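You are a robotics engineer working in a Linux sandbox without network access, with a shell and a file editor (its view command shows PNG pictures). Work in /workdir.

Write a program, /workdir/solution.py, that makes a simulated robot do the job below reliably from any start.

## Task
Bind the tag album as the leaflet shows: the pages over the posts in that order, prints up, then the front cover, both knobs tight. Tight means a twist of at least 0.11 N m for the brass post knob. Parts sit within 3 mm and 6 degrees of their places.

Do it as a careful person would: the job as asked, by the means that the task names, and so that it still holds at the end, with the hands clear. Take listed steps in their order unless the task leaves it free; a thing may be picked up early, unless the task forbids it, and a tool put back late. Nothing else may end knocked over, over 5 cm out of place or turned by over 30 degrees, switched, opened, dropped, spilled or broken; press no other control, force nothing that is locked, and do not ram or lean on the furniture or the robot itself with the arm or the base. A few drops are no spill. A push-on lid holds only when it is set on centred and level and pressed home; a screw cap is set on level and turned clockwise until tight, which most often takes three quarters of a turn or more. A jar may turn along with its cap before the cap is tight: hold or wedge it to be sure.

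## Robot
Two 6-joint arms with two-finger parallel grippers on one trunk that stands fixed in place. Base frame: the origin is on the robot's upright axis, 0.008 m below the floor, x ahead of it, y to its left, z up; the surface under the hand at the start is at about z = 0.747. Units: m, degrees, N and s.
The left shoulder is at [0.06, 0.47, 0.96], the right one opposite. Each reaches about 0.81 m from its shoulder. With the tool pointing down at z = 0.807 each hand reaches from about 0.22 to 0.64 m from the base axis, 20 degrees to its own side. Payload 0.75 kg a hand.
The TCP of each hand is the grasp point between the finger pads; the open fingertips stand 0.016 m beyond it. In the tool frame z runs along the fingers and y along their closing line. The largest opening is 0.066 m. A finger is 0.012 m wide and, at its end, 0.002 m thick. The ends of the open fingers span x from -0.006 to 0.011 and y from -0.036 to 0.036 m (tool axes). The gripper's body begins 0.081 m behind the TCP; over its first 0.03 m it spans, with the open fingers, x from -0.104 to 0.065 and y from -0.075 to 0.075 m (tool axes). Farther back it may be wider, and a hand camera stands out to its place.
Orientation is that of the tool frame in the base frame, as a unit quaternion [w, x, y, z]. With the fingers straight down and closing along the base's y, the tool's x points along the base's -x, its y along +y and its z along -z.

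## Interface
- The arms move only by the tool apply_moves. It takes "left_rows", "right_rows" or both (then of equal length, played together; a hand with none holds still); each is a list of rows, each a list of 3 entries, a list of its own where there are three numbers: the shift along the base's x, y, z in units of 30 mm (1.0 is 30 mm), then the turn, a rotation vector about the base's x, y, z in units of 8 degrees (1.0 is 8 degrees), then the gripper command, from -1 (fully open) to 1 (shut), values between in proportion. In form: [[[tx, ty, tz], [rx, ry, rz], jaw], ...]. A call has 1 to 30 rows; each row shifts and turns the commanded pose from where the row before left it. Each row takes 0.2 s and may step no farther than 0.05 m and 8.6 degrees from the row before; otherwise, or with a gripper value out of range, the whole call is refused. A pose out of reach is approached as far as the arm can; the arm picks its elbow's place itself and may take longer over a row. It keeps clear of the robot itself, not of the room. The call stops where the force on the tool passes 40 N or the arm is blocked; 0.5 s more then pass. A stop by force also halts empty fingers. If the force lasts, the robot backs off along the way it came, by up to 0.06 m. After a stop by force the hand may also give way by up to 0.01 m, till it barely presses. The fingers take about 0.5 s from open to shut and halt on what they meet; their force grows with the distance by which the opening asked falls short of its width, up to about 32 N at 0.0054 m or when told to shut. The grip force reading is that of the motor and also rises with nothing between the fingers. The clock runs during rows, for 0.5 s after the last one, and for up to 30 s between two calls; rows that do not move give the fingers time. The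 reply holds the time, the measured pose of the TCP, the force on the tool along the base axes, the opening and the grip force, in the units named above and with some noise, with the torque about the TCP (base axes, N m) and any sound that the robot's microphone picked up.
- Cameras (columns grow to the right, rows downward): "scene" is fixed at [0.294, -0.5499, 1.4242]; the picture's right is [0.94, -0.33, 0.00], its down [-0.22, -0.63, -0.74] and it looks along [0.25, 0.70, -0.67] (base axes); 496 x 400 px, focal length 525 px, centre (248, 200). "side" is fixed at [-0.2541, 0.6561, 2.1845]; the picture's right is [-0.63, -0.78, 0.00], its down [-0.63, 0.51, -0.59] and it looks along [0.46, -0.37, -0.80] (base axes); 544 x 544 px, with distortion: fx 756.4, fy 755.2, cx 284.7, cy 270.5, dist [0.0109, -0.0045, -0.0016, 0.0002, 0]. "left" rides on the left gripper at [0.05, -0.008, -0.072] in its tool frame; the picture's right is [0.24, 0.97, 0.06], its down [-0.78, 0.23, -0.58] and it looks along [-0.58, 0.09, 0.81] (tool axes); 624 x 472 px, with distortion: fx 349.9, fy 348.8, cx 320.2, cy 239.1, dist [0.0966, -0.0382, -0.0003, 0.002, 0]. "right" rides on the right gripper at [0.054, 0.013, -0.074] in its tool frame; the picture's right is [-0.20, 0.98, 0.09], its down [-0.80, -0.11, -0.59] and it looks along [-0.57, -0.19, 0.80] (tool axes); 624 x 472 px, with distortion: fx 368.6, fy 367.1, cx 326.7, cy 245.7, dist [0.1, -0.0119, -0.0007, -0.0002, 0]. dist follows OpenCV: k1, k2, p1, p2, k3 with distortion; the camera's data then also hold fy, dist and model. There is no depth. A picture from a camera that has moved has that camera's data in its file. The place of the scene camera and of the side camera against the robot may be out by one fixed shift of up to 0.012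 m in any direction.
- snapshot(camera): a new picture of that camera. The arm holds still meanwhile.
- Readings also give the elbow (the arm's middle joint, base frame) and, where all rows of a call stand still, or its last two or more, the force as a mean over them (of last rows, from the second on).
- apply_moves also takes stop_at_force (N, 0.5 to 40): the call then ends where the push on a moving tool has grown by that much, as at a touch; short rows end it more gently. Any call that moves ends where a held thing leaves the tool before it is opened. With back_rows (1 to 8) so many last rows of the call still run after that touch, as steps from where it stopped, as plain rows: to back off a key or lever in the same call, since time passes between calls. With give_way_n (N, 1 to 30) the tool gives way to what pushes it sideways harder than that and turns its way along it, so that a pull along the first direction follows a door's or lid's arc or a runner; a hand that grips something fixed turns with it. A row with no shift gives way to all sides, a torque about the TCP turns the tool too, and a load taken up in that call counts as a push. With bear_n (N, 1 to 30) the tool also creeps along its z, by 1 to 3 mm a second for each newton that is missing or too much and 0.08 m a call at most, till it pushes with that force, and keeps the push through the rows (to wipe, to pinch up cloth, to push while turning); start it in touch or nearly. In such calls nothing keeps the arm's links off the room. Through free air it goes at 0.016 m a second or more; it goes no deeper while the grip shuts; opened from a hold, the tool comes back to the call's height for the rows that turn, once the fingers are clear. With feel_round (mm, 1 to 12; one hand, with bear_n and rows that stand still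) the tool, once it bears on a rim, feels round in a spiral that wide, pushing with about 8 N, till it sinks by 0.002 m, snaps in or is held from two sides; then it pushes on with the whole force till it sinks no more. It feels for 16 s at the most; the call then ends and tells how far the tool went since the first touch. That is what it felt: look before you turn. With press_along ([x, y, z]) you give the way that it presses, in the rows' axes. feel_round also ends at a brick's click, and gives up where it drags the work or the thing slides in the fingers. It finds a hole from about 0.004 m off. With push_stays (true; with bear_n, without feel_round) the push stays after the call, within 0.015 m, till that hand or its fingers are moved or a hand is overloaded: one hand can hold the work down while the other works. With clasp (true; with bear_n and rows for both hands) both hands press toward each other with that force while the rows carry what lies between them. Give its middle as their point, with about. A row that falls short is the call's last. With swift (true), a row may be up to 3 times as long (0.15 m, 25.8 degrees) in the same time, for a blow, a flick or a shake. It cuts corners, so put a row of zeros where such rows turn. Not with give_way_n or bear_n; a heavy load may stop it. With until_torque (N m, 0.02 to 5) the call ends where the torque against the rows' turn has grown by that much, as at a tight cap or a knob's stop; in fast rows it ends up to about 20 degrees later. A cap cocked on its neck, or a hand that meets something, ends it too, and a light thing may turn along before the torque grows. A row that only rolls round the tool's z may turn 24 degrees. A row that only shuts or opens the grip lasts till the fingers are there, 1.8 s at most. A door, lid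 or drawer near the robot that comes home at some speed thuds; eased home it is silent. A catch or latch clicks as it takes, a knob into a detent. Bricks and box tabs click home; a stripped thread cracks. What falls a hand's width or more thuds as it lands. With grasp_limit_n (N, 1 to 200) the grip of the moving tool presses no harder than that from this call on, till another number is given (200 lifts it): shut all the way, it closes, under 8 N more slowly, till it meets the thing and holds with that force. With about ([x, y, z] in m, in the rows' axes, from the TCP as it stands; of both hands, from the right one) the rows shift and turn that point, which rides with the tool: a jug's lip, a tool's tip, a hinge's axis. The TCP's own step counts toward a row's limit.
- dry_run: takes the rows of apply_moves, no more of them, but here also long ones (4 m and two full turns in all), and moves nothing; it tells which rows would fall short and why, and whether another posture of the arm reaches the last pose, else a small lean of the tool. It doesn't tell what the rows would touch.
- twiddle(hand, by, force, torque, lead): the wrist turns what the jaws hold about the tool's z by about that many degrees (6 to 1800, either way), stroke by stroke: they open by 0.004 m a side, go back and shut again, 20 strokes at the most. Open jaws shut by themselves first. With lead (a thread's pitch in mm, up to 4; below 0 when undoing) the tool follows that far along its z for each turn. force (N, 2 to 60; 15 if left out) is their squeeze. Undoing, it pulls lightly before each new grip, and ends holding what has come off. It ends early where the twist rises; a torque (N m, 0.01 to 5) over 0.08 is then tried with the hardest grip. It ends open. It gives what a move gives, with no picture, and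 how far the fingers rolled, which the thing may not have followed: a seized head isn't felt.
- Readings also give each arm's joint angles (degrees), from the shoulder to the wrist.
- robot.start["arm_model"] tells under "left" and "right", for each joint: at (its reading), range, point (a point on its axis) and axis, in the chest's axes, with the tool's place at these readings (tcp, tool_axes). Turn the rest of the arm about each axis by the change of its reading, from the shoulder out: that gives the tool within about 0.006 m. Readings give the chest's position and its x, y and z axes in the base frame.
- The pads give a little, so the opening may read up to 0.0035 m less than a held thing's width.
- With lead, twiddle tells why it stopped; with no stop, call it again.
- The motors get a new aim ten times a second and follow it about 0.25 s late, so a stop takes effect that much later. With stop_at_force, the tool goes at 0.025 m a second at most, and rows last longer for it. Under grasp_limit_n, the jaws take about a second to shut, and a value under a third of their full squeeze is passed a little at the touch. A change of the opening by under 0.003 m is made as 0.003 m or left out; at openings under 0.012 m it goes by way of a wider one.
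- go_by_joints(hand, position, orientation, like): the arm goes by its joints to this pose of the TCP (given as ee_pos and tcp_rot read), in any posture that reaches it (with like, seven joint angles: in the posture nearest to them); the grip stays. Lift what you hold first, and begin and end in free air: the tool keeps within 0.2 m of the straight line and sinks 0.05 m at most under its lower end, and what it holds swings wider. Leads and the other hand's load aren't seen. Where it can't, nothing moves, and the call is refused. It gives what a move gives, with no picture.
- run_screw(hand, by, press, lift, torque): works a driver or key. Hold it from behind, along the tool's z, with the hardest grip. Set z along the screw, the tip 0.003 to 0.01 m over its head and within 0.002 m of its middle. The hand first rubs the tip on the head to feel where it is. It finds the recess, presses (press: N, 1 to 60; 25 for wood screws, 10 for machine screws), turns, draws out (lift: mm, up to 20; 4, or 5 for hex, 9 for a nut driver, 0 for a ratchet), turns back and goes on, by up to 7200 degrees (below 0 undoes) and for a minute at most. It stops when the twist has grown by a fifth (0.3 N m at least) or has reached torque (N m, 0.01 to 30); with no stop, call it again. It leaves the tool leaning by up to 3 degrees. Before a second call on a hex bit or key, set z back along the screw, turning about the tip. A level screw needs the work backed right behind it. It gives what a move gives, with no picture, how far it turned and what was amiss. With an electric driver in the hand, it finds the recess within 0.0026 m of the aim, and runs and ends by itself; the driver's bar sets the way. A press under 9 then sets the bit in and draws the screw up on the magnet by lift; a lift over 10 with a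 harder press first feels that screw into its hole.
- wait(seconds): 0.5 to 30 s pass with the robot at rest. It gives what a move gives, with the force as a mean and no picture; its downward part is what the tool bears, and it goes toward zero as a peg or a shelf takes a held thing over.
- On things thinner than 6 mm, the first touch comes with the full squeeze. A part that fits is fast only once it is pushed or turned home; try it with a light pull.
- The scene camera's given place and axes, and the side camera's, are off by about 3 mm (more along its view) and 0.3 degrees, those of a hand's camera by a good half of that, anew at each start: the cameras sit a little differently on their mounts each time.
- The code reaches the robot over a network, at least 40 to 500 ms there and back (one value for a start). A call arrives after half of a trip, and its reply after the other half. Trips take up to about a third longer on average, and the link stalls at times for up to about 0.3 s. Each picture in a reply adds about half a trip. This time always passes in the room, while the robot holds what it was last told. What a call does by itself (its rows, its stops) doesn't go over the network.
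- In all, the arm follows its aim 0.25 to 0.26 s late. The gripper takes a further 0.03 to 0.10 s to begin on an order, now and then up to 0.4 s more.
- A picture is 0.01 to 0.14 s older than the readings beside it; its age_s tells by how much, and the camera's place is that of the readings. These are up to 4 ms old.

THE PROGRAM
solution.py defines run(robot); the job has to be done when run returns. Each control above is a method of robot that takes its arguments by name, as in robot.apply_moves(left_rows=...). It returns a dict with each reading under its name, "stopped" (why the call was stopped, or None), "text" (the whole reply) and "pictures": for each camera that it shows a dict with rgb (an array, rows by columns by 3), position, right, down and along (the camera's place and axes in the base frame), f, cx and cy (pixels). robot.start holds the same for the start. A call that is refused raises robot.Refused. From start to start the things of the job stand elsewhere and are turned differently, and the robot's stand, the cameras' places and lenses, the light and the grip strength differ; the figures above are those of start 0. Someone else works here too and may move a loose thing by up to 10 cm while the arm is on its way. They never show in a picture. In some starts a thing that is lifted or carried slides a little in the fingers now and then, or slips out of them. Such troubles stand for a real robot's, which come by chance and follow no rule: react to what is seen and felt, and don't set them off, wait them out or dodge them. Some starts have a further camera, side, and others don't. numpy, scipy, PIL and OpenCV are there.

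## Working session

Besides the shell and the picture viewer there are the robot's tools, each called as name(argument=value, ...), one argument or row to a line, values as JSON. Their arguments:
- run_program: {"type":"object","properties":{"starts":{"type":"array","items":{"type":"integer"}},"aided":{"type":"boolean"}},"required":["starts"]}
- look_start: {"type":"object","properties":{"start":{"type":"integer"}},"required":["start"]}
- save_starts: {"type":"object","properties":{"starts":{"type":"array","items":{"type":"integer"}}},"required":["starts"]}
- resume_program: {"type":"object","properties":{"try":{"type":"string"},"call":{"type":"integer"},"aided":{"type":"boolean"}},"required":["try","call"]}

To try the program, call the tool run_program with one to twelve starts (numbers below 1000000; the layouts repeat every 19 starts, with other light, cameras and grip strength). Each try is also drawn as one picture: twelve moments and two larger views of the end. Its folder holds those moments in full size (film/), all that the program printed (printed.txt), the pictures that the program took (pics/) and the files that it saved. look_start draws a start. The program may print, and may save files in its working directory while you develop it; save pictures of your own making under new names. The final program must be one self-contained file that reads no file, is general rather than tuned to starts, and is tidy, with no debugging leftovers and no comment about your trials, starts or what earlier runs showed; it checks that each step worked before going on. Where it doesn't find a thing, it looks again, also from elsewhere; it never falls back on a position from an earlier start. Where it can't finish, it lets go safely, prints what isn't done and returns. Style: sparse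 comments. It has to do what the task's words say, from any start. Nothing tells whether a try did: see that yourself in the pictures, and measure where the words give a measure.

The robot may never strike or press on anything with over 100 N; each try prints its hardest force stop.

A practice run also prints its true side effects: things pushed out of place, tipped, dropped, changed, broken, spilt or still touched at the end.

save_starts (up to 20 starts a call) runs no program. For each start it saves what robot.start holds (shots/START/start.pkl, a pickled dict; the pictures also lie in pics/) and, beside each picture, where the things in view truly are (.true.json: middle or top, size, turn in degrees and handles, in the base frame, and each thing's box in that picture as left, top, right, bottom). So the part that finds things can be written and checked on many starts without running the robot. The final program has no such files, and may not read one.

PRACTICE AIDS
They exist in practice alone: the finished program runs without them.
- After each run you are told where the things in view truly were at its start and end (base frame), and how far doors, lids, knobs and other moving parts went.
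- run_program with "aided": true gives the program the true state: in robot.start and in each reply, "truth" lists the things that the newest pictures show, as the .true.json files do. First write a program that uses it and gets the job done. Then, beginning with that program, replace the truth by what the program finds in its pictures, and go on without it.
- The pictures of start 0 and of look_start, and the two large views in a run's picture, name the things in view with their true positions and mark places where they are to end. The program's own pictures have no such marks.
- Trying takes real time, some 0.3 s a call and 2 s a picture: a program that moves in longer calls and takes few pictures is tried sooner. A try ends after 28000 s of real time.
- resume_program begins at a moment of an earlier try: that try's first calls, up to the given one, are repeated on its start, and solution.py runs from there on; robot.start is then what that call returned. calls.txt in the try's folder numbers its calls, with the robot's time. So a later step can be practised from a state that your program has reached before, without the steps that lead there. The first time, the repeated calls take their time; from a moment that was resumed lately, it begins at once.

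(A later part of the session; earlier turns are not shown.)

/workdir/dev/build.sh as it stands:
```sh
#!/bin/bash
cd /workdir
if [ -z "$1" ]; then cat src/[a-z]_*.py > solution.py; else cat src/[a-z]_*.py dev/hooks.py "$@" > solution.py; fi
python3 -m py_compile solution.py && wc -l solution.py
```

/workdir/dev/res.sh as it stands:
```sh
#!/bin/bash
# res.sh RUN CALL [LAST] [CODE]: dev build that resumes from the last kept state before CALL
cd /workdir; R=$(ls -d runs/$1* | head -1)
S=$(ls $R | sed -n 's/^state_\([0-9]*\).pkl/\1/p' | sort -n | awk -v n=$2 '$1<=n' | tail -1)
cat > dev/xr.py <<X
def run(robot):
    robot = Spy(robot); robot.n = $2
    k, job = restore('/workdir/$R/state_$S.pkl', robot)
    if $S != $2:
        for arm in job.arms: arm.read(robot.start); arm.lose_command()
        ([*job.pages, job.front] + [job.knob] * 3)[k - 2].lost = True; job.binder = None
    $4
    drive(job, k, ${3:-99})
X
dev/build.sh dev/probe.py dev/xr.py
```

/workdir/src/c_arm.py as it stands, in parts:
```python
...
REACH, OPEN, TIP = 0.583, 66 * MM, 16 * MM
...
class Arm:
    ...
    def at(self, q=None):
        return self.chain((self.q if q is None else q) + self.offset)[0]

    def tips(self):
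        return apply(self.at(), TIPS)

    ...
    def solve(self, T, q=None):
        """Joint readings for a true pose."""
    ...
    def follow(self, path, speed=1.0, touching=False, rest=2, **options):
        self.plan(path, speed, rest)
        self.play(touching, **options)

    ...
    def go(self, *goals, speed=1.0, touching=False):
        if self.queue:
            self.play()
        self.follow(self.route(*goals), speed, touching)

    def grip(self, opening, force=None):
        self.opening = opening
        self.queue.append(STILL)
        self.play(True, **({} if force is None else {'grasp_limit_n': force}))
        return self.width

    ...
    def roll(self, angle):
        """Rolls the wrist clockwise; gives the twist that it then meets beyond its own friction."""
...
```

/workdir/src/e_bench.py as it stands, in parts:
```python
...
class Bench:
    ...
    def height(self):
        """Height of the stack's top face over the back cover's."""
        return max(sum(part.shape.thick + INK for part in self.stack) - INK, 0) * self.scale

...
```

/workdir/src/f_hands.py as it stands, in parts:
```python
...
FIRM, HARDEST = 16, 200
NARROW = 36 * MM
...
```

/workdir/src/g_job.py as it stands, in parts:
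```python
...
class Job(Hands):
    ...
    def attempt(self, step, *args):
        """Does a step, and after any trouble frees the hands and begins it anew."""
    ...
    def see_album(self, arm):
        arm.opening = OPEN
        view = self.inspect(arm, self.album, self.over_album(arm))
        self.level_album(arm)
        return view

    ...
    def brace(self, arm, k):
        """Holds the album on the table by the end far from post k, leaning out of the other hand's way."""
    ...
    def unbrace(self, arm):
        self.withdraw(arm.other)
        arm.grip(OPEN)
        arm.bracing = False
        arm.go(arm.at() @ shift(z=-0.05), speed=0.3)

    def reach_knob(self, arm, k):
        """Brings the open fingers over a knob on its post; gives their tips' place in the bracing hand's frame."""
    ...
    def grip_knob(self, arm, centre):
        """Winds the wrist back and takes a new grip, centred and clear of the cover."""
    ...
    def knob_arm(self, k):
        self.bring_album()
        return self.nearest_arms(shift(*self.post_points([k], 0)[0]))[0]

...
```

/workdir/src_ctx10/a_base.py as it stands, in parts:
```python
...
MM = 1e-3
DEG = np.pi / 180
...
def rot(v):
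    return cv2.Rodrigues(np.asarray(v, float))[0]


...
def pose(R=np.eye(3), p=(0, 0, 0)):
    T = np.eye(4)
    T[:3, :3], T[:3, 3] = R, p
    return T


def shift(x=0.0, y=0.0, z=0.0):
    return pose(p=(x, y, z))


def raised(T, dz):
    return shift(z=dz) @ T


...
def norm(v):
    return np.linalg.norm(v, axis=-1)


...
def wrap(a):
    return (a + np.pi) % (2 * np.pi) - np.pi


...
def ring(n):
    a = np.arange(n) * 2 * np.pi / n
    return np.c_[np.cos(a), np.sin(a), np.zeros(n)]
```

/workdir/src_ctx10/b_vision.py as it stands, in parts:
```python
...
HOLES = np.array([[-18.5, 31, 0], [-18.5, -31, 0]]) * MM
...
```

```bash
cd /workdir && sed -n 60,100p dev/probe.py; cat dev/xr.py; grep -n "def seize" -A32 src/f_hands.py; grep -n "HARDEST\|NARROW" src/f_hands.py | head; for r in 049_start30112 049_start30119 050_start30119 051_start30112 052_start30112 053_start30112 054_start30119 057_start35002 058_start35002 059_start35002 064_start30119; do echo $r; grep -h "probe\|backoff" runs/$r/printed.txt | cut -c1-170 | head -8; done
```

```text
    p = apply(job.album.T, [-8 * MM, HOLES[k, 1] * 0.1, job.height()]); A = tips_at(p, heading(job.over_album(arm)))
    arm.opening = 14 * MM; job.travel(arm, job.aloft(arm, A)); job.lower(arm, A, TIPS, 2 * MM, 14 * MM); arm.swing(TIPS, p[2] - 2 * MM, True)
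    arm.press(force); print('thump', SPY.last[arm.side + '_wrist_force']); arm.press(0); job.rise(arm); arm.opening = OPEN
def experiment(job):
    for k in 1, 0: job.attempt(study, job, k)
    for k in 1, 0:
        thump(job, k, 12); job.attempt(study, job, k)
    for k in 1, 0: job.attempt(study, job, k)
def run(robot):
    robot = Spy(robot); robot.n = 805
    k, job = restore('/workdir/runs/049_start30119/state_805.pkl', robot)
    if 805 != 805:
        for arm in job.arms: arm.read(robot.start); arm.lose_command()
        ([*job.pages, job.front] + [job.knob] * 3)[k - 2].lost = True; job.binder = None
    job.firm_in_a_row = 0; globals()['WORKPLACE'] = (0.295, 0); experiment(job)
    drive(job, k, 11)
114:    def seize(self, arm, part, grasp):
115-        planned, small = part.T, part is self.knob
116-        arm.opening = self.opening(part)
117-        if small:
118-            yaw = heading(part.T @ grasp)
119-            self.inspect(arm, part, tips_at(part.T[:3, 3], yaw - np.copysign(100 * DEG, yaw + arm.sign)))
120-            if part.T[:3, 2] @ planned[:3, 2] < 0.9:
121-                raise Trouble('a knob lies otherwise than it seemed to')
122-        self.inspect(arm, part, part.T @ grasp)
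123-        if strays(planned, part.T, slack(10, 15, 5, 8)) or self.on_posts(part):
124-            raise Trouble(f'{part.name} has moved')
125-        arm.go(self.aloft(arm, part.T @ grasp))
126-        planned, pile = part.T, self.height() * (part is self.album)
127-        entry, within, hover = (0, 0.8 * MM, 18 * MM) if small else (pile + part.shape.thick - MM, MM, 12 * MM)
128-        for _ in range(3):
129-            aimed = part.T
130-            self.lower(arm, raised(part.T @ grasp, entry), TIPS, within, hover)
131-            if not self.spot(part, arm.look()) or strays(planned, part.T, slack(9, 6, 7, 8)):
132-                raise Trouble(f'{part.name} has moved')
133-            if not strays(aimed, part.T, slack(1.2 if small else 2.5, 4, 4, 4)):
134-                break
135-        z = apply(part.T @ grasp, TIPS)[2]
136-        if pile and self.sink(arm, z + pile):
137-            arm.go(raised(part.T @ grasp, 3 * MM), speed=0.15, touching=True)
138-        if arm.tips()[2] > z + 25 * MM or not self.sink(arm, z, 0 if small else 2 * MM):
139-            part.snags.append(part.T @ grasp)
140-            raise Trouble(f'the fingers do not get down beside {part.name}')
141-        arm.grip(0, HARDEST if small else FIRM)
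142-        part.sights, part.snags = [], []
143-
144-    def take(self, arm, part, grasp):
145-        self.seize(arm, part, grasp)
146-        held = inv(arm.at()) @ part.T
5:FIRM, HARDEST = 16, 200
6:NARROW = 36 * MM
49:        return NARROW if part is self.knob else OPEN
141:        arm.grip(0, HARDEST if small else FIRM)
049_start30112
049_start30119
050_start30119
051_start30112
052_start30112
053_start30112
probe 0 @596: [-123] -126:7 -128:11 -131:7 -134:6 -137:10 -140:7 -142:8 -145:17 -146:13 -146:6 -146:8 -146:8 -146:20 -147:23 
probe 0 @662: [-147] -147:3 -147:14 -147:15 -147:20 
probe 1 @964: [20] 20:11 20:9 20:15 20:15 20:17 19:13 [19] 19:4 19:15 19:15 19:17 19:13 19:-4 [19] 19:10 19:9 18:12 18:18 18:11 18:13 
probe 0 @1049: [-147] -147:9 -147:7 -147:4 -147:13 -147:19 -147:20 
probe 1 @1096: [19] 19:6 18:9 18:10 18:12 17:14 17:-4 [17] 17:7 17:13 17:12 16:13 16:12 16:13 [16] 16:0 15:10 15:8 15:12 15:11 14:17 14:-6 
probe 0 @1192: [-147] -149:3 -152:2 -155:6 -158:8 -161:6 -164:9 -167:4 -170:7 -172:2 -172:8 -172:4 -175:14 -175:15 -176:19 -176:25 
probe 1 @1250: [15] 15:3 15:-0 15:7 15:11 15:18 14:17 
probe 0 @1292: [-176] -175:8 -175:5 -175:15 -175:16 -175:19 
054_start30119
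probe 0 bw 0.0536 @590: [7] 6:7 5:12 3:10 0:11 -3:11 -6:10 -9:12 -11:9 -13:11 -16:13 -19:10 -21:11 -24:11 -27:12 -30:13 -33:13 -36:13 -39:14 [-39] -41:10 -44:12 -47:14 -5
probe 0 bw 0.0536 @1014: [-89] 9 3 4 10 17 17 19 
probe 1 bw 0.0536 @1141: [-91] -93:3 -96:6 -99:3 -102:4 -105:5 -108:7 -111:9 -114:5 -117:5 -120:6 -123:9 -126:8 -129:7 -132:7 -135:10 -138:11 -141:8 -144:9 [-143] -146:9 
probe 0 bw 0.0536 @1289: [-89] 10 6 7 16 20 
probe 1 bw 0.0536 @1330: [141] 21 21 
probe 0 bw 0.0536 @1362: [-88] -89:3 2 6 14 21 
probe 1 bw 0.0536 @1399: [141] 19 18 
probe 0 bw 0.0536 @1433: [-89] -1 8 12 22 19 
057_start35002
058_start35002
059_start35002
064_start30119
probe 1 @821: [-89] 17 11 7 7 10 14 24 
probe 0 @865: [7] 14 16 23 
probe 1 @910: [-88] -89:13 -91:10 8 8 5 -92:6 17 -93:16 -96:17 -98:15 -100:19 -102:20 
probe 0 @976: [7] 8 6:22 20 
probe 1 @1014: [-102] 15 -103:17 -105:19 
probe 0 @1049: [6] 17 23 
```

```bash
cd /workdir && python3 -c "import matplotlib; print(matplotlib.__version__)"; cat > dev/t99.py <<'E'
import pickle,sys,glob,numpy as np,cv2
from scipy.spatial.transform import Rotation
def hist(runs):
    L=[]
    for run in runs:
        M=[x for x in pickle.load(open(glob.glob(f'/workdir/runs/{run}*')[0]+'/log.pkl','rb')) if x['kind']=='apply_moves']
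        L=[x for x in L if x['n']<M[0]['n']]+M
    out={}
    for side in 'left','right':
        rows=[];last=None;q=None
        for x in L:
            r=x['r'];t=r.get('truth') or [];b=[y for y in t if 'back' in y['name']]
            dq=0 if q is None else r[side+'_joint angles'][6]-q; q=r[side+'_joint angles'][6]
            if not b: continue
            ks=[y for y in t if 'knob' in y['name'] and y['centre'][0]<0.36 and y['centre'][2]-b[0]['centre'][2]<0.034 and (y['centre'][1]>b[0]['centre'][1])==(side=='left')]
            if not ks: continue
            a=ks[0]['yaw']-b[0]['yaw']
            if last is not None: a=last+(a-last+300)%360-300
            last=a
            R=Rotation.from_quat(np.roll(r[side+'_tcp_rot'],-1)).as_matrix()
            f=[y for y in t if 'front' in y['name']]
            if .012<r[side+'_grip_width']<.021 and abs(dq)>1.5: rows.append((x['n'],-a,-R[:,2]@r[side+'_ft_torque'],ks[0]['centre'][2]-b[0]['centre'][2],f[0]['centre'][2]-b[0]['centre'][2] if f else np.nan,np.mean(ks[0]['foot_top_z']+[ks[0]['centre'][2]])))
        out[side]=np.array(rows)
    return out
if __name__=='__main__':
    tiles=[]
    for spec in sys.argv[1:]:
        H=hist(spec.split('+'));row=[]
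        for side,A in H.items():
            im=np.full((200,700,3),255,np.uint8)
            if len(A):
                a1=A[:,1].max()+10
                for y in 0,.1,.2: cv2.line(im,(0,int(170-y*550)),(700,int(170-y*550)),(200,200,200))
                for x in range(0,500,50): cv2.line(im,(int(700-x*1.5),0),(int(700-x*1.5),200),(220,220,220))
                g=np.cumsum(np.r_[0,np.diff(A[:,0])>4]); cols=[(0,0,0),(0,0,255),(0,160,0),(255,0,0),(200,0,200),(0,150,200)]
                P=np.c_[700+(A[:,1]-a1)*1.5,170-A[:,2]*550].astype(int)
                for i in range(len(P)):
                    cv2.circle(im,tuple(P[i].tolist()),2,cols[g[i]%6],-1)
                    if i and g[i]==g[i-1]: cv2.line(im,tuple(P[i-1].tolist()),tuple(P[i].tolist()),cols[g[i]%6])
                ok=A[:,1]<A[:,1].max()-100
                print(spec,side,'turns %.1f'%(np.ptp(A[:,1])/360),'pitch %.2f'%(-360e3*np.polyfit(A[ok,1],A[ok,5],1)[0]) if ok.sum()>5 else '')
            cv2.putText(im,spec+' '+side,(5,14),0,.45,(0,0,0));row.append(im)
        tiles.append(np.hstack(row))
    cv2.imwrite('/workdir/v/ramps.png',np.vstack(tiles))
E
python3 dev/t99.py 049_start30119+054 049_start30119+064 049_start30112+053 056_start35001 056_start35003 056_start35004 056_start35006
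```

```text
049_start30119+054 left turns 6.1 pitch 0.76
049_start30119+054 right turns 6.2 pitch 0.72
049_start30119+064 left turns 5.8 pitch 0.77
049_start30119+064 right turns 5.8 pitch 0.79
049_start30112+053 left turns 6.3 pitch 0.84
049_start30112+053 right turns 7.5 pitch 0.61
056_start35001 left turns 5.2 pitch 0.78
056_start35001 right turns 5.3 pitch 0.77
056_start35003 left turns 5.6 pitch 0.85
056_start35003 right turns 5.2 pitch 0.84
056_start35004 left turns 5.6 pitch 0.78
056_start35004 right turns 6.7 pitch 0.59
056_start35006 left turns 5.5 pitch 0.74
056_start35006 right turns 5.5 pitch 0.70Traceback (most recent call last):
  File "<string>", line 1, in <module>
    import matplotlib; print(matplotlib.__version__)
    ^^^^^^^^^^^^^^^^^
ModuleNotFoundError: No module named 'matplotlib'
```

View /workdir/v/ramps.png

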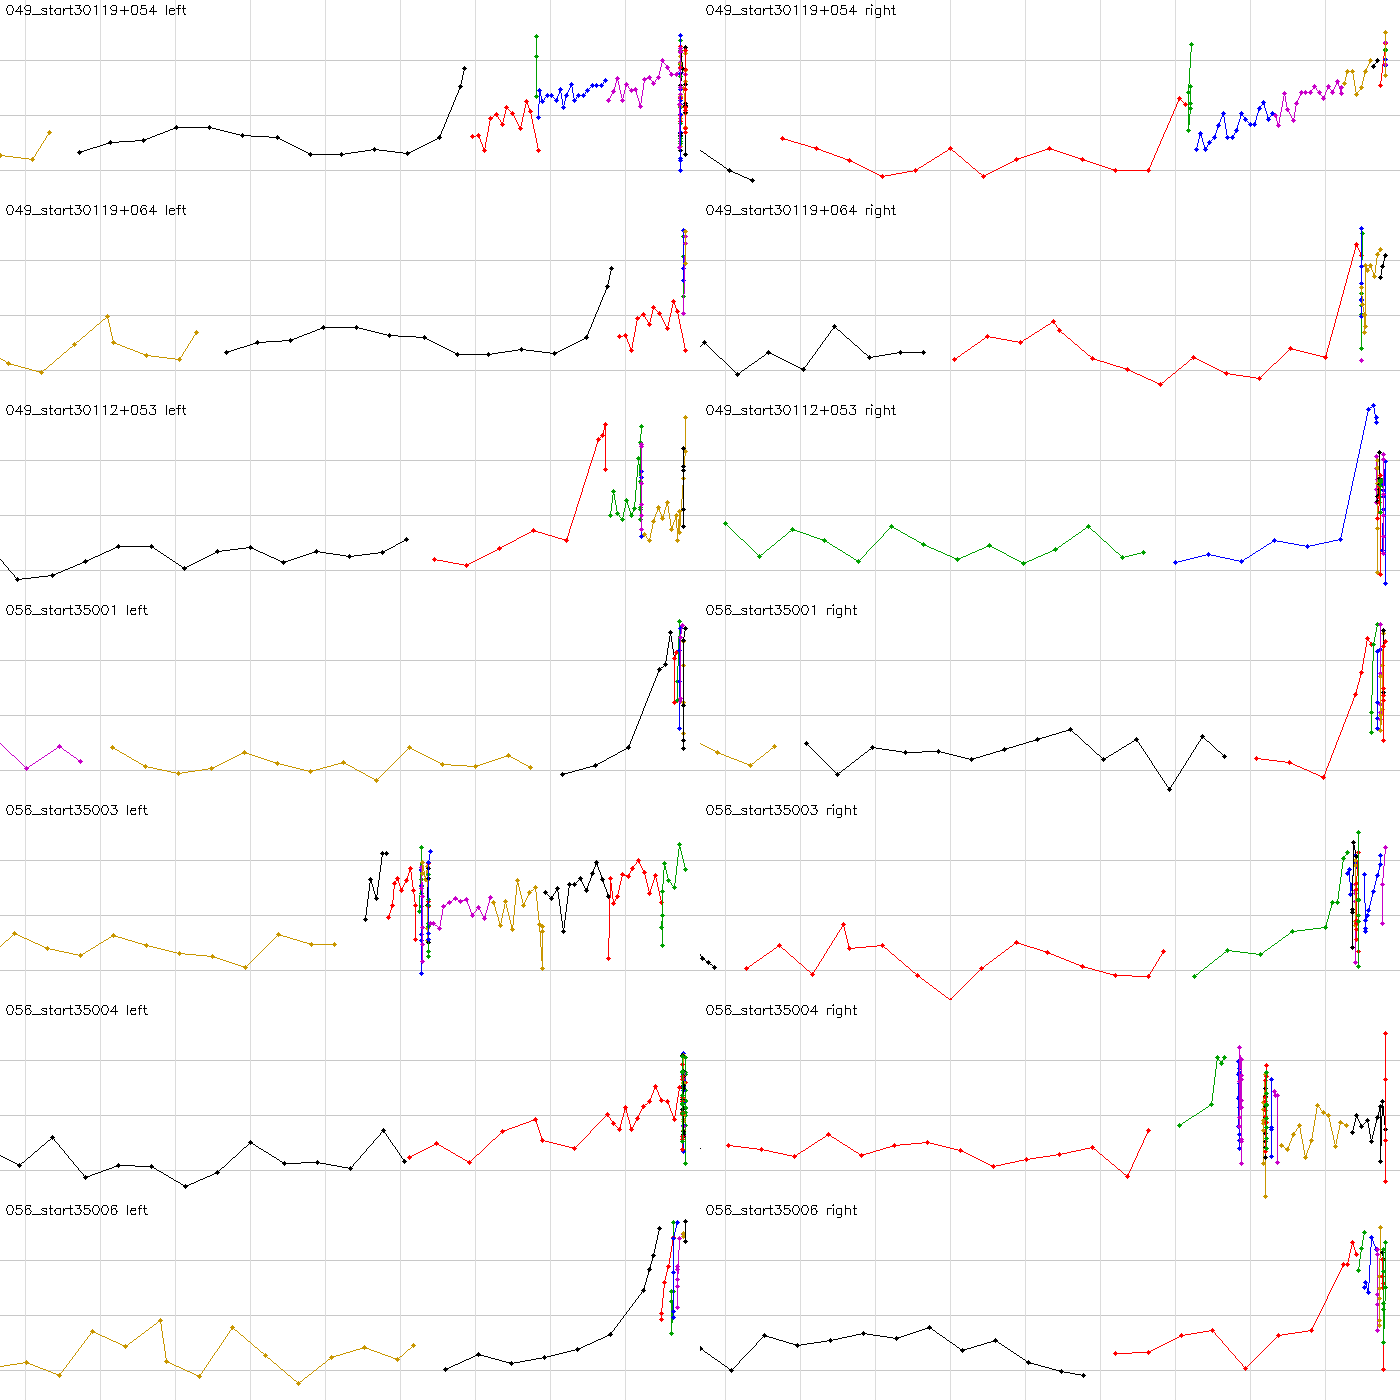

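```bash
cd /workdir && grep -n "HOLES\b.*=\|POST_R\|^KNOB\|^FRONT\|^BACK\|^PAGE" src/*.py | head -12; cat > dev/t100.py <<'E'
import pickle,sys,glob,numpy as np
from scipy.spatial.transform import Rotation
np.set_printoptions(precision=1,suppress=True,linewidth=220)
for spec in sys.argv[1:]:
    L=[]
    for run in spec.split('+'):
        M=[x for x in pickle.load(open(glob.glob(f'/workdir/runs/{run}*')[0]+'/log.pkl','rb')) if x['kind']=='apply_moves']
        L=[x for x in L if x['n']<M[0]['n']]+M
    print(spec); cur=[];out=[]
    for x in L:
        r=x['r'];t=r.get('truth') or [];b=[y for y in t if 'back' in y['name']];f=[y for y in t if 'front' in y['name']]
        s=[s for s in ('left','right') if .012<r[s+'_grip_width']<.021]
        ks=s and b and [y for y in t if 'knob' in y['name'] and y['centre'][0]<0.36 and y['centre'][2]-b[0]['centre'][2]<0.034 and (y['centre'][1]>b[0]['centre'][1])==(s[0]=='left')]
        if ks and f:
            R=Rotation.from_quat(np.roll(r[s[0]+'_tcp_rot'],-1)).as_matrix(); side=s[0]
            pg=[y for y in t if 'album page' in y['name']]; top=max(pg,key=lambda y:y['centre'][2]) if pg else f[0]
            cur.append([x['n'],ks[0]['yaw']-b[0]['yaw'],-R[:,2]@r[side+'_ft_torque'],*(1000*(np.array(f[0]['centre'])-b[0]['centre'])),f[0]['yaw']-b[0]['yaw'],f[0]['tilt'],b[0]['tilt'],ks[0]['tilt'],*r[side+'_wrist_force'],1000*r[('left' if side=='right' else 'right')+'_grip_width']])
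        elif cur and not s:
            A=np.array(cur);cur=[]
            if A[:,2].max()>0.115 or out:
                out.append('%d %s %4.0f>%4.0f Tmed %2.0f max %2.0f d %s yaw %.1f F %s bw %.1f'%(A[0,0],side[0],A[0,1],A[-1,1],100*np.median(A[:,2]),100*A[:,2].max(),A[:,3:6].mean(0),A[:,6].mean(),A[:,10:13].mean(0).round().astype(int),A[:,13].mean())) if A[:,2].max()>0.1 else None
    print('\n'.join(out))
E
python3 dev/t100.py 049_start30119+054 049_start30112+053 056_start35004 | cut -c1-110
```

```text
src/b_vision.py:7:HOLES = np.array([[-18.5, 31, 0], [-18.5, -31, 0]]) * MM
src/b_vision.py:8:HOLE_R, POST_R, POST_H = 3.3 * MM, 2.5 * MM, 44.3 * MM
src/b_vision.py:58:PAGE = Shape(54, 96, 4, label=(-8, 20.3, -25.1, 25.1))
src/b_vision.py:59:FRONT = Shape(56, 98, 5, label=(-10, 24.3, 0.9, 23.1), clover=(7.1, -20))
src/b_vision.py:60:BACK = Shape(55.2, 97, 5)
src/b_vision.py:68:    return [h + turned((POST_R, base), (POST_R, top - 1.2 * MM), (1.4 * MM, top)) for h in HOLES]
src/b_vision.py:71:KNOB = SimpleNamespace(half=np.full(2, 8.2 * MM), thick=14 * MM,
src/g_job.py:127:                    and brass_share(v, apply(posts.T, tips[k]) + ring(8) * POST_R) > 0.15 for v in views)]
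049_start30119+054
515 l  -26>  55 Tmed  5 max 18 d [ 0.   0.8 14. ] yaw 0.3 F [-1  3  3] bw 53.6
539 l   54>   6 Tmed  8 max 12 d [-0.9  0.1 14. ] yaw 0.0 F [ 1 -1  1] bw 53.6
564 l    7>   7 Tmed 13 max 24 d [-1.  0. 14.] yaw 0.4 F [-1  2  3] bw 53.6
597 l    7> -39 Tmed 14 max 16 d [-1.  0. 14.] yaw 0.1 F [-1  3  2] bw 53.6
641 l  -39> -92 Tmed 16 max 20 d [-1.  -0.8 14. ] yaw 0.0 F [-3  5  3] bw 53.6
688 l  -91> -92 Tmed 11 max 21 d [-1.  -0.9 14. ] yaw 0.0 F [-1  3  3] bw 53.6
712 l  -92> -92 Tmed 12 max 22 d [-1. -1. 14.] yaw 0.0 F [-1  3  2] bw 53.6
742 l  -92> -92 Tmed 11 max 22 d [-1.1  0.  14. ] yaw 0.0 F [0 1 8] bw 53.6
963 r -156> -87 Tmed  2 max 13 d [-1.9 -1.  13. ] yaw 0.0 F [-1 -1  2] bw 53.6
986 r  -87> -91 Tmed 12 max 23 d [-1.8 -1.  13. ] yaw -0.2 F [0 1 1] bw 53.6
1019 l  -89> -89 Tmed 11 max 22 d [-1. -1. 14.] yaw 0.0 F [-1  3  2] bw 53.6
1040 l  -89> -89 Tmed  7 max 20 d [-1. -1. 14.] yaw 0.0 F [-1  1  3] bw 53.6
1068 l  -89> -89 Tmed 11 max 21 d [-1.  -0.8 14. ] yaw 0.0 F [-1  3  2] bw 53.6
1086 l  -89> -89 Tmed 10 max 21 d [-0.8 -1.  14. ] yaw 0.0 F [-1  2  2] bw 53.6
1104 l  -89> -89 Tmed  6 max 24 d [-1.  -0.8 14. ] yaw -0.7 F [-2  3  7] bw 53.6
1146 r  -91>-144 Tmed  8 max 12 d [-1.  -1.  13.2] yaw 0.0 F [-2 -2  0] bw 53.6
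1187 r -143> 170 Tmed 14 max 16 d [-1. -1. 13.] yaw -0.8 F [-2 -2  0] bw 53.6
1230 r  170> 151 Tmed 16 max 20 d [-1. -1. 13.] yaw -0.2 F [-2 -3  0] bw 53.6
1250 r  151> 146 Tmed 11 max 20 d [-1. -1. 13.] yaw 0.0 F [-2 -3  1] bw 53.6
1260 r  146> 141 Tmed  1 max 23 d [-1. -1. 13.] yaw 0.0 F [-1 -1  5] bw 53.6
1298 l  -89> -89 Tmed 10 max 22 d [-0.9 -1.  14. ] yaw 0.0 F [-1  2  2] bw 53.6
1335 r  141> 141 Tmed 12 max 22 d [-1.  -1.2 14. ] yaw 0.0 F [-1  0  4] bw 53.6
1367 l  -88> -89 Tmed  8 max 23 d [-1. -1. 14.] yaw 0.0 F [-2  3  2] bw 53.6
1406 r  141> 141 Tmed 14 max 20 d [-1. -1. 14.] yaw 0.0 F [ 0 -1  1] bw 53.6
1438 l  -89> -89 Tmed 10 max 24 d [-1. -1. 14.] yaw 0.0 F [-2  3  2] bw 53.6
1481 r  141> 141 Tmed 12 max 23 d [-1. -1. 14.] yaw 0.0 F [0 0 2] bw 53.6
1515 l  -88> -89 Tmed 15 max 22 d [-1. -1. 14.] yaw 0.0 F [0 1 2] bw 53.6
1557 r  141> 141 Tmed 11 max 25 d [-0.5 -1.  13.5] yaw -0.2 F [-1 -2  5] bw 53.6
049_start30112+053
564 l   12>-123 Tmed  5 max 27 d [-0.5  1.  15. ] yaw 0.7 F [-1  2  0] bw 58.5
611 l -123>-147 Tmed 11 max 26 d [-1.3  0.3 15. ] yaw 0.0 F [0 0 4] bw 58.5
671 l -147>-147 Tmed 11 max 23 d [-1.  1. 15.] yaw -0.3 F [0 0 3] bw 58.8
778 r  115> 175 Tmed  2 max 11 d [-1.   0.9 15. ] yaw -0.3 F [-1 -4  5] bw 58.5
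931 r  176>  20 Tmed  5 max 30 d [-0.9  0.8 15. ] yaw 0.0 F [-1 -3  3] bw 58.5
971 r   20>  19 Tmed 16 max 21 d [-1.   0.9 15. ] yaw 0.0 F [ 0 -2  2] bw 58.5
988 r   19>  19 Tmed 12 max 20 d [-0.9  1.  15. ] yaw 0.0 F [ 0 -2  2] bw 58.5
1013 r   19>  18 Tmed 14 max 21 d [-1.  1. 15.] yaw -0.5 F [ 1 -2  2] bw 58.5
1060 l -147>-147 Tmed 11 max 23 d [-1.  1. 15.] yaw -0.9 F [0 1 3] bw 58.5
1110 r   19>  17 Tmed 11 max 17 d [-1.  1. 15.] yaw 0.0 F [ 1 -3  1] bw 58.5
1138 r   17>  16 Tmed 15 max 16 d [-1.   0.2 15. ] yaw -0.2 F [-1 -3  2] bw 58.5
1155 r   16>  14 Tmed 11 max 20 d [-1.  1. 15.] yaw -1.0 F [ 1 -1  3] bw 58.5
1197 l -147>-176 Tmed 10 max 28 d [-1.   0.8 15. ] yaw 0.0 F [0 2 2] bw 58.5
1258 r   15>  14 Tmed  8 max 21 d [-1.   0.9 15. ] yaw 0.0 F [-1 -5  1] bw 58.8
1302 l -176> 185 Tmed 13 max 22 d [-1.   0.9 15. ] yaw 0.0 F [0 2 4] bw 58.5
056_start35004
603 l   90> -98 Tmed  9 max 16 d [-0.7 -0.2 14. ] yaw 0.0 F [0 0 5] bw 55.3
637 l  -98> -98 Tmed 11 max 20 d [-1.  -0.1 14. ] yaw 0.0 F [0 1 4] bw 55.3
847 r  115>  62 Tmed 12 max 20 d [-1.  0. 14.] yaw -0.6 F [-1  0  0] bw 55.3
882 l  -97> -97 Tmed 13 max 21 d [-1. -1. 14.] yaw 0.0 F [-2  4  1] bw 55.3
899 l  -98> -97 Tmed  8 max 18 d [-1.  -0.4 14. ] yaw -0.1 F [ 0 -1  2] bw 55.3
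932 r   55>  53 Tmed 12 max 20 d [-1. -1. 14.] yaw -1.0 F [-1 -3  2] bw 55.3
949 r   53>  53 Tmed 10 max 22 d [-1.8 -1.  14. ] yaw -0.7 F [ 0 -1  2] bw 55.3
990 l  -97> -97 Tmed 11 max 21 d [-1.  0. 14.] yaw 0.0 F [-1  3  1] bw 55.3
1007 l  -96> -97 Tmed 11 max 21 d [-1.   0.2 14. ] yaw 0.0 F [-1  2  1] bw 55.3
1049 r   37>  36 Tmed  8 max 17 d [-1.8  1.  14. ] yaw 0.0 F [-1 -3  2] bw 55.3
1067 r   37>  36 Tmed  6 max 15 d [-2.  1. 14.] yaw 0.0 F [ 0 -2  3] bw 55.3
1083 r   36>  35 Tmed 11 max 19 d [-2.  1. 14.] yaw 0.0 F [-2 -5  2] bw 55.3
1097 r   35>  35 Tmed  9 max 18 d [-2.  1. 14.] yaw 0.0 F [-1 -3  1] bw 55.3
1133 l  -96> -96 Tmed 10 max 19 d [-1.  1. 14.] yaw 0.0 F [-1  2  3] bw 55.3
1149 l  -96> -96 Tmed 12 max 21 d [-0.9  1.  14. ] yaw 0.0 F [0 2 1] bw 55.3
1187 r   34>  31 Tmed  5 max 16 d [-1.3  1.2 14. ] yaw 0.0 F [ 0 -4  3] bw 55.3
1199 r   31>  28 Tmed  9 max 14 d [-1.   1.  13.7] yaw 0.0 F [-1 -4  4] bw 55.3
1212 r   28> -18 Tmed  6 max 12 d [-1.  1. 13.] yaw -0.2 F [-2 -5  3] bw 55.3
1229 r  -18> -44 Tmed  8 max 12 d [-1.  1. 13.] yaw -0.9 F [-1 -3  1] bw 55.3
1244 r  -44> -44 Tmed  5 max 25 d [-1.  1. 14.] yaw 0.0 F [ 0 -2  2] bw 55.3
```

```bash
cd /workdir && cp dev/probe.py dev/probe_thump.py && cat > dev/probe.py <<'E'
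def state(job, arm):
    t = SPY.last.get('truth') or []
    b, f = [next(x for x in t if n in x['name']) for n in ('back', 'front')]
    k = min((x for x in t if 'knob' in x['name']), key=lambda x: norm(np.array(x['centre']) - arm.tips()))
    return np.rad2deg(wrap((k['yaw'] - b['yaw']) * DEG)), '%.0f,%.0f' % tuple(1000 * (np.array(f['centre']) - b['centre'])[:2])
def test(job, arm, tag, limit=0.12):
    a0, T = state(job, arm)[0], [0]
    for _ in range(7):
        T.append(arm.roll(3 * DEG))
        if np.mean(T[-2:]) > limit: break
    a, d = state(job, arm); arm.roll(-3 * DEG)
    return '%s[%s] %.0f>%.0f T%.0f; ' % (tag, d, a0, a, 100 * max(T))
def provoke(job, k):
    arm = job.knob_arm(k); job.see_album(arm.other); job.brace(arm.other, k); out = f'@{SPY.n} '
    for tag, D in dict(no=np.zeros(6), up=[0, 0, 12, 0, 0, 0], dn=[0, 0, -20, 0, 0, 0], xp=[9, 0, 0, 0, 0, 0], xm=[-9, 0, 0, 0, 0, 0], yp=[0, 12, 0, 0, 0, 0], ym=[0, -12, 0, 0, 0, 0],
                       rxp=[0, 0, 0, 7, 0, 0], rxm=[0, 0, 0, -7, 0, 0], ryp=[0, 0, 0, 0, 7, 0], rym=[0, 0, 0, 0, -7, 0]).items():
        centre = job.reach_knob(arm, k); job.grip_knob(arm, centre); q, T, p = arm.q.copy(), arm.at(), arm.tips()
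        G = shift(*(p + np.array(D[:3]) * MM)) @ pose(rot(np.array(D[3:]) * DEG), np.zeros(3)) @ shift(*-p) @ T
        out += test(job, arm, '|')
        q = arm.q.copy()
        arm.follow([np.r_[arm.solve(G, q)[:5], q[5]]], 0.1, True); arm.follow([q], 0.1, True)
        out += test(job, arm, tag); arm.grip(NARROW)
    print(out); job.unbrace(arm.other)
def slide(job, k):
    arm = job.knob_arm(k); hold = arm.other; job.see_album(hold); end = -np.sign(HOLES[k, 1])
    job.brace(hold, k); hold.grip(OPEN); hold.go(raised(hold.at(), job.height() - 6 * MM), speed=0.2); hold.grip(0, FIRM)
    centre = job.reach_knob(arm, k); job.grip_knob(arm, centre); out = f'@{SPY.n} w{hold.width} '
    q, T = hold.q.copy(), hold.at()
    for i, d in enumerate(np.vstack([ring(8)[[0, 4, 2, 6, 1, 5, 3, 7]]] * 2)):
        hold.follow([hold.solve(shift(*d * 14 * MM) @ T, q)], 0.1, True)
        out += test(job, arm, '%.0f' % (np.arctan2(d[1], d[0]) / DEG))
    hold.follow([q], 0.1, True); arm.grip(NARROW); print(out); job.unbrace(hold)
def experiment(job):
    job.attempt(slide, job, 0); job.attempt(provoke, job, 0)
E
dev/res.sh 056_start35006 537 9 "globals()['WORKPLACE'] = (0.29, 0); globals()['TRIES'] = 2; experiment(job)"
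```

```text
2041 solution.py
```

resume_program(
  try="056_start35006",
  call=537,
  aided=true,
)

```text
start 35006: the program ran to its end; ended at 1328 s after 422 calls; force stops 0; side effects: none; picture: runs/065_start35006/film.png
truly, at the start (base frame, m): album back cover middle [0.526, 0.023, 0.762], turned 21.0 degrees; blue album page middle [0.509, -0.226, 0.756], turned 121.0 degrees; yellow album page middle [0.477, -0.129, 0.756], turned 114.0 degrees; red album page middle [0.648, -0.192, 0.756], turned -85.0 degrees; green album page middle [0.616, 0.304, 0.757], turned 114.0 degrees; pink album page middle [0.628, 0.212, 0.757], turned -81.0 degrees; purple album page middle [0.624, -0.087, 0.756], turned -74.0 degrees; orange album page middle [0.475, 0.283, 0.757], turned -81.0 degrees; album front cover middle [0.487, 0.186, 0.757], turned -93.0 degrees; brass post knob middle [0.62, -0.278, 0.753], turned -54.0 degrees; brass post knob middle [0.52, -0.294, 0.753], turned -142.0 degrees; yellow t-shirt middle [0.42, -0.667, 0.767], its own corners (two of the hem, then the upper outer ends) [[0.484, -0.682, 0.741], [0.45, -0.596, 0.741], [0.418, -0.571, 0.74], [0.469, -0.747, 0.74]], the middle of its top edge [0.319, -0.652, 0.741], 20% lying open; page board middle [0.548, 0.249, 0.747], turned -80.0 degrees
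truly, at the end (base frame, m): album back cover middle [0.288, 0.007, 0.762], turned 1.0 degrees; blue album page middle [0.288, 0.01, 0.746], turned 1.0 degrees; yellow album page middle [0.288, 0.011, 0.75], turned 1.0 degrees; red album page middle [0.289, 0.01, 0.754], turned 1.0 degrees; green album page middle [0.288, 0.01, 0.758], turned 2.0 degrees; pink album page middle [0.288, 0.01, 0.763], turned 2.0 degrees; purple album page middle [0.288, 0.01, 0.767], turned 2.0 degrees; orange album page middle [0.288, 0.01, 0.771], turned 2.0 degrees; album front cover middle [0.288, 0.007, 0.775], turned 2.0 degrees; brass post knob middle [0.62, -0.278, 0.753], turned -54.0 degrees; brass post knob middle [0.27, 0.036, 0.784], turned 75.0 degrees; page board middle [0.548, 0.249, 0.747], turned -80.0 degrees; cover board middle [0.572, -0.192, 0.747], turned -75.0 degrees
@568 w0.0518 0[1,0] -32>-53 T6; 180[0,1] -49>-67 T2; 90[-1,1] -66>-81 T7; -90[-1,0] -78>-97 T9; 45[1,2] -95>-116 T5; -135[0,0] -111>-131 T4; 135[0,2] -127>-147 T9; -45[0,0] -147>-168 T3; 0[1,0] -166>174 T6; 180[0,0] 178>159 T6; 90[0,1] 159>139 T8; -90[0,0] 141>122 T10; 45[0,1] 123>103 T7; -135[-1,0] 106>87 T4; 135[0,1] 90>72 T19; -45[0,0] 73>73 T23; 
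@725 |[0,-1] 74>74 T23; no[0,-1] 74>74 T23; |[0,0] 75>74 T27; up[-1,0] 74>74 T22; |[0,0] 74>74 T23; dn[0,-1] 75>72 T16; |[0,0] 73>73 T26; xp[-1,0] 73>72 T28; |[0,0] 73>73 T26; xm[0,0] 73>73 T20; |[-1,-1] 73>73 T26; yp[-1,0] 73>73 T22; |[-1,0] 73>73 T24; ym[-1,0] 73>73 T17; |[-1,0] 73>73 T24; rxp[0,0] 73>73 T19; |[0,-1] 73>73 T25; rxm[-1,0] 74>74 T21; |[-1,-1] 73>73 T25; ryp[-1,-1] 73>73 T26; |[0,0] 74>74 T21; rym[0,-1] 74>74 T15; 
959 DONE
```

```bash
cd /workdir && cat > dev/t101.py <<'E'
import pickle,sys,glob,numpy as np
from scipy.spatial.transform import Rotation
spec,lo,hi=sys.argv[1],int(sys.argv[2]),int(sys.argv[3]); side=sys.argv[4] if len(sys.argv)>4 else 'left'
L=[]
for run in spec.split('+'):
    M=[x for x in pickle.load(open(glob.glob(f'/workdir/runs/{run}*')[0]+'/log.pkl','rb')) if x['kind']=='apply_moves']
    L=[x for x in L if x['n']<M[0]['n']]+M
last=None
for x in L:
    if not lo<=x['n']<=hi: continue
    r=x['r'];t=r.get('truth') or [];b=[y for y in t if 'back' in y['name']];f=[y for y in t if 'front' in y['name']]
    ks=b and [y for y in t if 'knob' in y['name'] and y['centre'][0]<0.36 and y['centre'][2]-b[0]['centre'][2]<0.034 and (y['centre'][1]>b[0]['centre'][1])==(side=='left')]
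    if not(ks and f): continue
    z=lambda y:'%d/%d/%d t%d'%tuple([round(1000*v)%100 for v in (y['foot_top_z'][0],y['centre'][2],y['foot_top_z'][1])]+[y['tilt']])
    pg=sorted([y for y in t if 'album page' in y['name']],key=lambda y:y['centre'][2])
    s='K %s F %s B %s P %s'%(z(ks[0]),z(f[0]),z(b[0]),len(pg)==7 and sum(round(1000*v)%100 for y in pg for v in y['foot_top_z']+[y['centre'][2]]))
    if s!=last: print(x['n'],'%.0f'%(ks[0]['yaw']-b[0]['yaw']),s,r['left_grip_width'],r['right_grip_width'])
    last=s
E
python3 dev/t101.py 056_start35006+065 380 1000 | head -60; python3 dev/t99.py 056_start35006+065
```

```text
380 136 K 82/88/95 t0 F 73/75/78 t0 B 39/62/85 t0 P 1223 0.0358 0.0517
389 137 K 82/88/95 t0 F 73/75/78 t0 B 39/62/86 t0 P 1224 0.0148 0.0517
390 116 K 82/88/95 t0 F 73/75/78 t0 B 39/62/86 t0 P 1225 0.0148 0.0517
394 28 K 82/88/95 t0 F 73/75/78 t0 B 39/62/86 t0 P 1226 0.0148 0.0517
395 5 K 82/88/95 t0 F 73/75/78 t0 B 39/62/86 t0 P 1225 0.0148 0.0517
397 -39 K 82/88/95 t0 F 73/75/78 t0 B 39/62/86 t0 P 1226 0.0148 0.0517
399 -83 K 82/88/95 t0 F 73/75/78 t0 B 39/62/86 t0 P 1227 0.0148 0.0517
401 -127 K 81/88/95 t0 F 73/75/78 t0 B 39/62/86 t0 P 1227 0.0148 0.0517
403 -165 K 81/88/95 t0 F 73/75/78 t0 B 39/62/86 t0 P 1228 0.0148 0.0517
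405 -165 K 81/88/95 t0 F 73/75/78 t0 B 39/62/86 t0 P 1227 0.0358 0.0517
406 -165 K 81/88/94 t0 F 73/75/78 t0 B 39/62/86 t0 P 1224 0.0358 0.0517
408 176 K 81/88/94 t0 F 73/75/78 t0 B 39/62/86 t0 P 1225 0.0148 0.0517
409 154 K 81/88/94 t0 F 73/75/78 t0 B 39/62/86 t0 P 1226 0.0148 0.0517
410 131 K 81/88/94 t0 F 73/75/78 t0 B 39/62/86 t0 P 1227 0.0148 0.0517
411 109 K 81/88/95 t0 F 73/75/78 t0 B 39/62/86 t0 P 1228 0.0148 0.0517
412 87 K 81/88/95 t0 F 73/75/78 t0 B 39/63/86 t0 P 1228 0.0148 0.0517
413 65 K 81/88/95 t0 F 73/75/78 t0 B 39/63/86 t0 P 1229 0.0148 0.0517
414 43 K 81/88/95 t0 F 73/76/78 t0 B 39/63/86 t0 P 1230 0.0148 0.0517
415 21 K 81/88/95 t0 F 73/76/78 t0 B 39/63/86 t0 P 1231 0.0148 0.0517
416 -1 K 81/88/94 t0 F 73/76/78 t0 B 39/63/86 t0 P 1231 0.0148 0.0517
417 -23 K 81/88/94 t0 F 73/76/78 t0 B 39/63/86 t0 P 1232 0.0148 0.0517
420 -89 K 81/88/94 t0 F 73/76/78 t0 B 39/63/86 t0 P 1233 0.0148 0.0517
423 -105 K 81/88/94 t0 F 73/76/78 t0 B 39/63/86 t0 P 1232 0.0358 0.0517
424 -105 K 81/88/94 t0 F 73/75/78 t0 B 39/63/86 t0 P 1229 0.0358 0.0517
425 -105 K 81/87/94 t0 F 73/75/78 t0 B 39/62/86 t0 P 1228 0.0358 0.0517
426 -105 K 81/87/94 t0 F 73/75/78 t0 B 39/62/86 t0 P 1226 0.0358 0.0517
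427 -105 K 81/87/94 t0 F 73/75/78 t0 B 39/62/86 t0 P 1225 0.0358 0.0517
428 -105 K 81/87/94 t0 F 73/75/78 t0 B 39/62/86 t0 P 1224 0.0358 0.0517
435 -126 K 81/87/94 t0 F 73/76/78 t0 B 39/62/86 t0 P 1230 0.0148 0.0517
437 -170 K 81/87/94 t0 F 73/76/78 t0 B 39/62/86 t0 P 1231 0.0148 0.0517
439 145 K 81/87/94 t0 F 73/76/78 t0 B 39/62/86 t0 P 1232 0.0148 0.0517
440 124 K 81/87/94 t0 F 73/76/78 t0 B 39/62/86 t0 P 1233 0.0148 0.0517
441 102 K 80/87/94 t0 F 73/76/78 t0 B 39/62/86 t0 P 1233 0.0148 0.0517
445 14 K 80/87/93 t0 F 73/76/78 t0 B 39/62/86 t0 P 1230 0.0148 0.0517
447 -31 K 80/87/93 t0 F 73/76/78 t0 B 39/62/86 t0 P 1231 0.0148 0.0517
448 -45 K 80/87/93 t0 F 73/76/78 t0 B 39/62/86 t0 P 1232 0.0148 0.0517
449 -45 K 80/87/93 t0 F 73/76/78 t0 B 39/62/86 t0 P 1230 0.0148 0.0517
457 -154 K 80/86/93 t0 F 73/76/78 t0 B 39/62/86 t0 P 1234 0.0148 0.0517
461 118 K 80/86/93 t0 F 73/76/78 t0 B 39/63/86 t0 P 1234 0.0148 0.0517
464 52 K 80/86/93 t0 F 73/76/78 t0 B 39/63/86 t0 P 1236 0.0148 0.0517
465 30 K 80/86/93 t0 F 73/76/78 t0 B 39/63/86 t0 P 1237 0.0148 0.0517
466 15 K 80/86/93 t0 F 73/76/79 t0 B 39/63/86 t0 P 1238 0.0148 0.0517
468 16 K 80/86/93 t0 F 73/76/78 t0 B 39/63/86 t0 P 1236 0.0356 0.0517
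469 16 K 80/86/93 t0 F 73/76/78 t0 B 39/62/86 t0 P 1234 0.0356 0.0517
470 16 K 80/86/93 t0 F 73/76/78 t0 B 39/62/86 t0 P 1231 0.0356 0.0517
471 16 K 79/86/93 t0 F 73/76/78 t0 B 39/62/86 t0 P 1230 0.0356 0.0517
477 -28 K 79/86/93 t0 F 73/76/78 t0 B 39/62/86 t0 P 1231 0.0148 0.0517
478 -50 K 79/86/93 t0 F 73/76/78 t0 B 39/62/86 t0 P 1232 0.0148 0.0517
479 -72 K 79/86/93 t0 F 73/76/78 t0 B 39/62/86 t0 P 1234 0.0148 0.0517
480 -94 K 79/86/93 t0 F 73/76/78 t0 B 39/62/86 t0 P 1233 0.0148 0.0517
481 -116 K 79/86/93 t0 F 73/76/78 t0 B 39/63/86 t0 P 1233 0.0148 0.0517
482 -138 K 79/86/93 t0 F 73/76/78 t0 B 39/63/86 t0 P 1235 0.0148 0.0517
483 -160 K 79/86/92 t0 F 73/76/78 t0 B 39/63/86 t0 P 1235 0.0148 0.0517
485 156 K 79/86/92 t0 F 73/76/79 t0 B 39/63/86 t0 P 1235 0.0148 0.0517
486 134 K 79/86/92 t0 F 73/76/78 t0 B 39/63/86 t0 P 1235 0.0148 0.0517
487 112 K 79/86/92 t0 F 73/76/79 t0 B 39/63/86 t0 P 1235 0.0148 0.0517
489 75 K 79/86/92 t0 F 73/76/79 t0 B 39/63/86 t0 P 1237 0.0146 0.0517
491 74 K 79/85/92 t0 F 73/76/78 t0 B 39/62/86 t0 P 1233 0.0356 0.0517
492 74 K 79/85/92 t0 F 73/76/78 t0 B 39/62/86 t0 P 1230 0.0356 0.0517
498 53 K 79/85/92 t0 F 73/76/78 t0 B 39/62/86 t0 P 1233 0.0148 0.0517
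056_start35006+065 left turns 6.1 pitch 0.71Traceback (most recent call last):
  File "/workdir/dev/t101.py", line 17, in <module>
    if s!=last: print(x['n'],'%.0f'%(ks[0]['yaw']-b[0]['yaw']),s,r['left_grip_width'],r['right_grip_width'])
                ~~~~~^^^^^^^^^^^^^^^^^^^^^^^^^^^^^^^^^^^^^^^^^^^^^^^^^^^^^^^^^^^^^^^^^^^^^^^^^^^^^^^^^^^^^^^
BrokenPipeError: [Errno 32] Broken pipe
```

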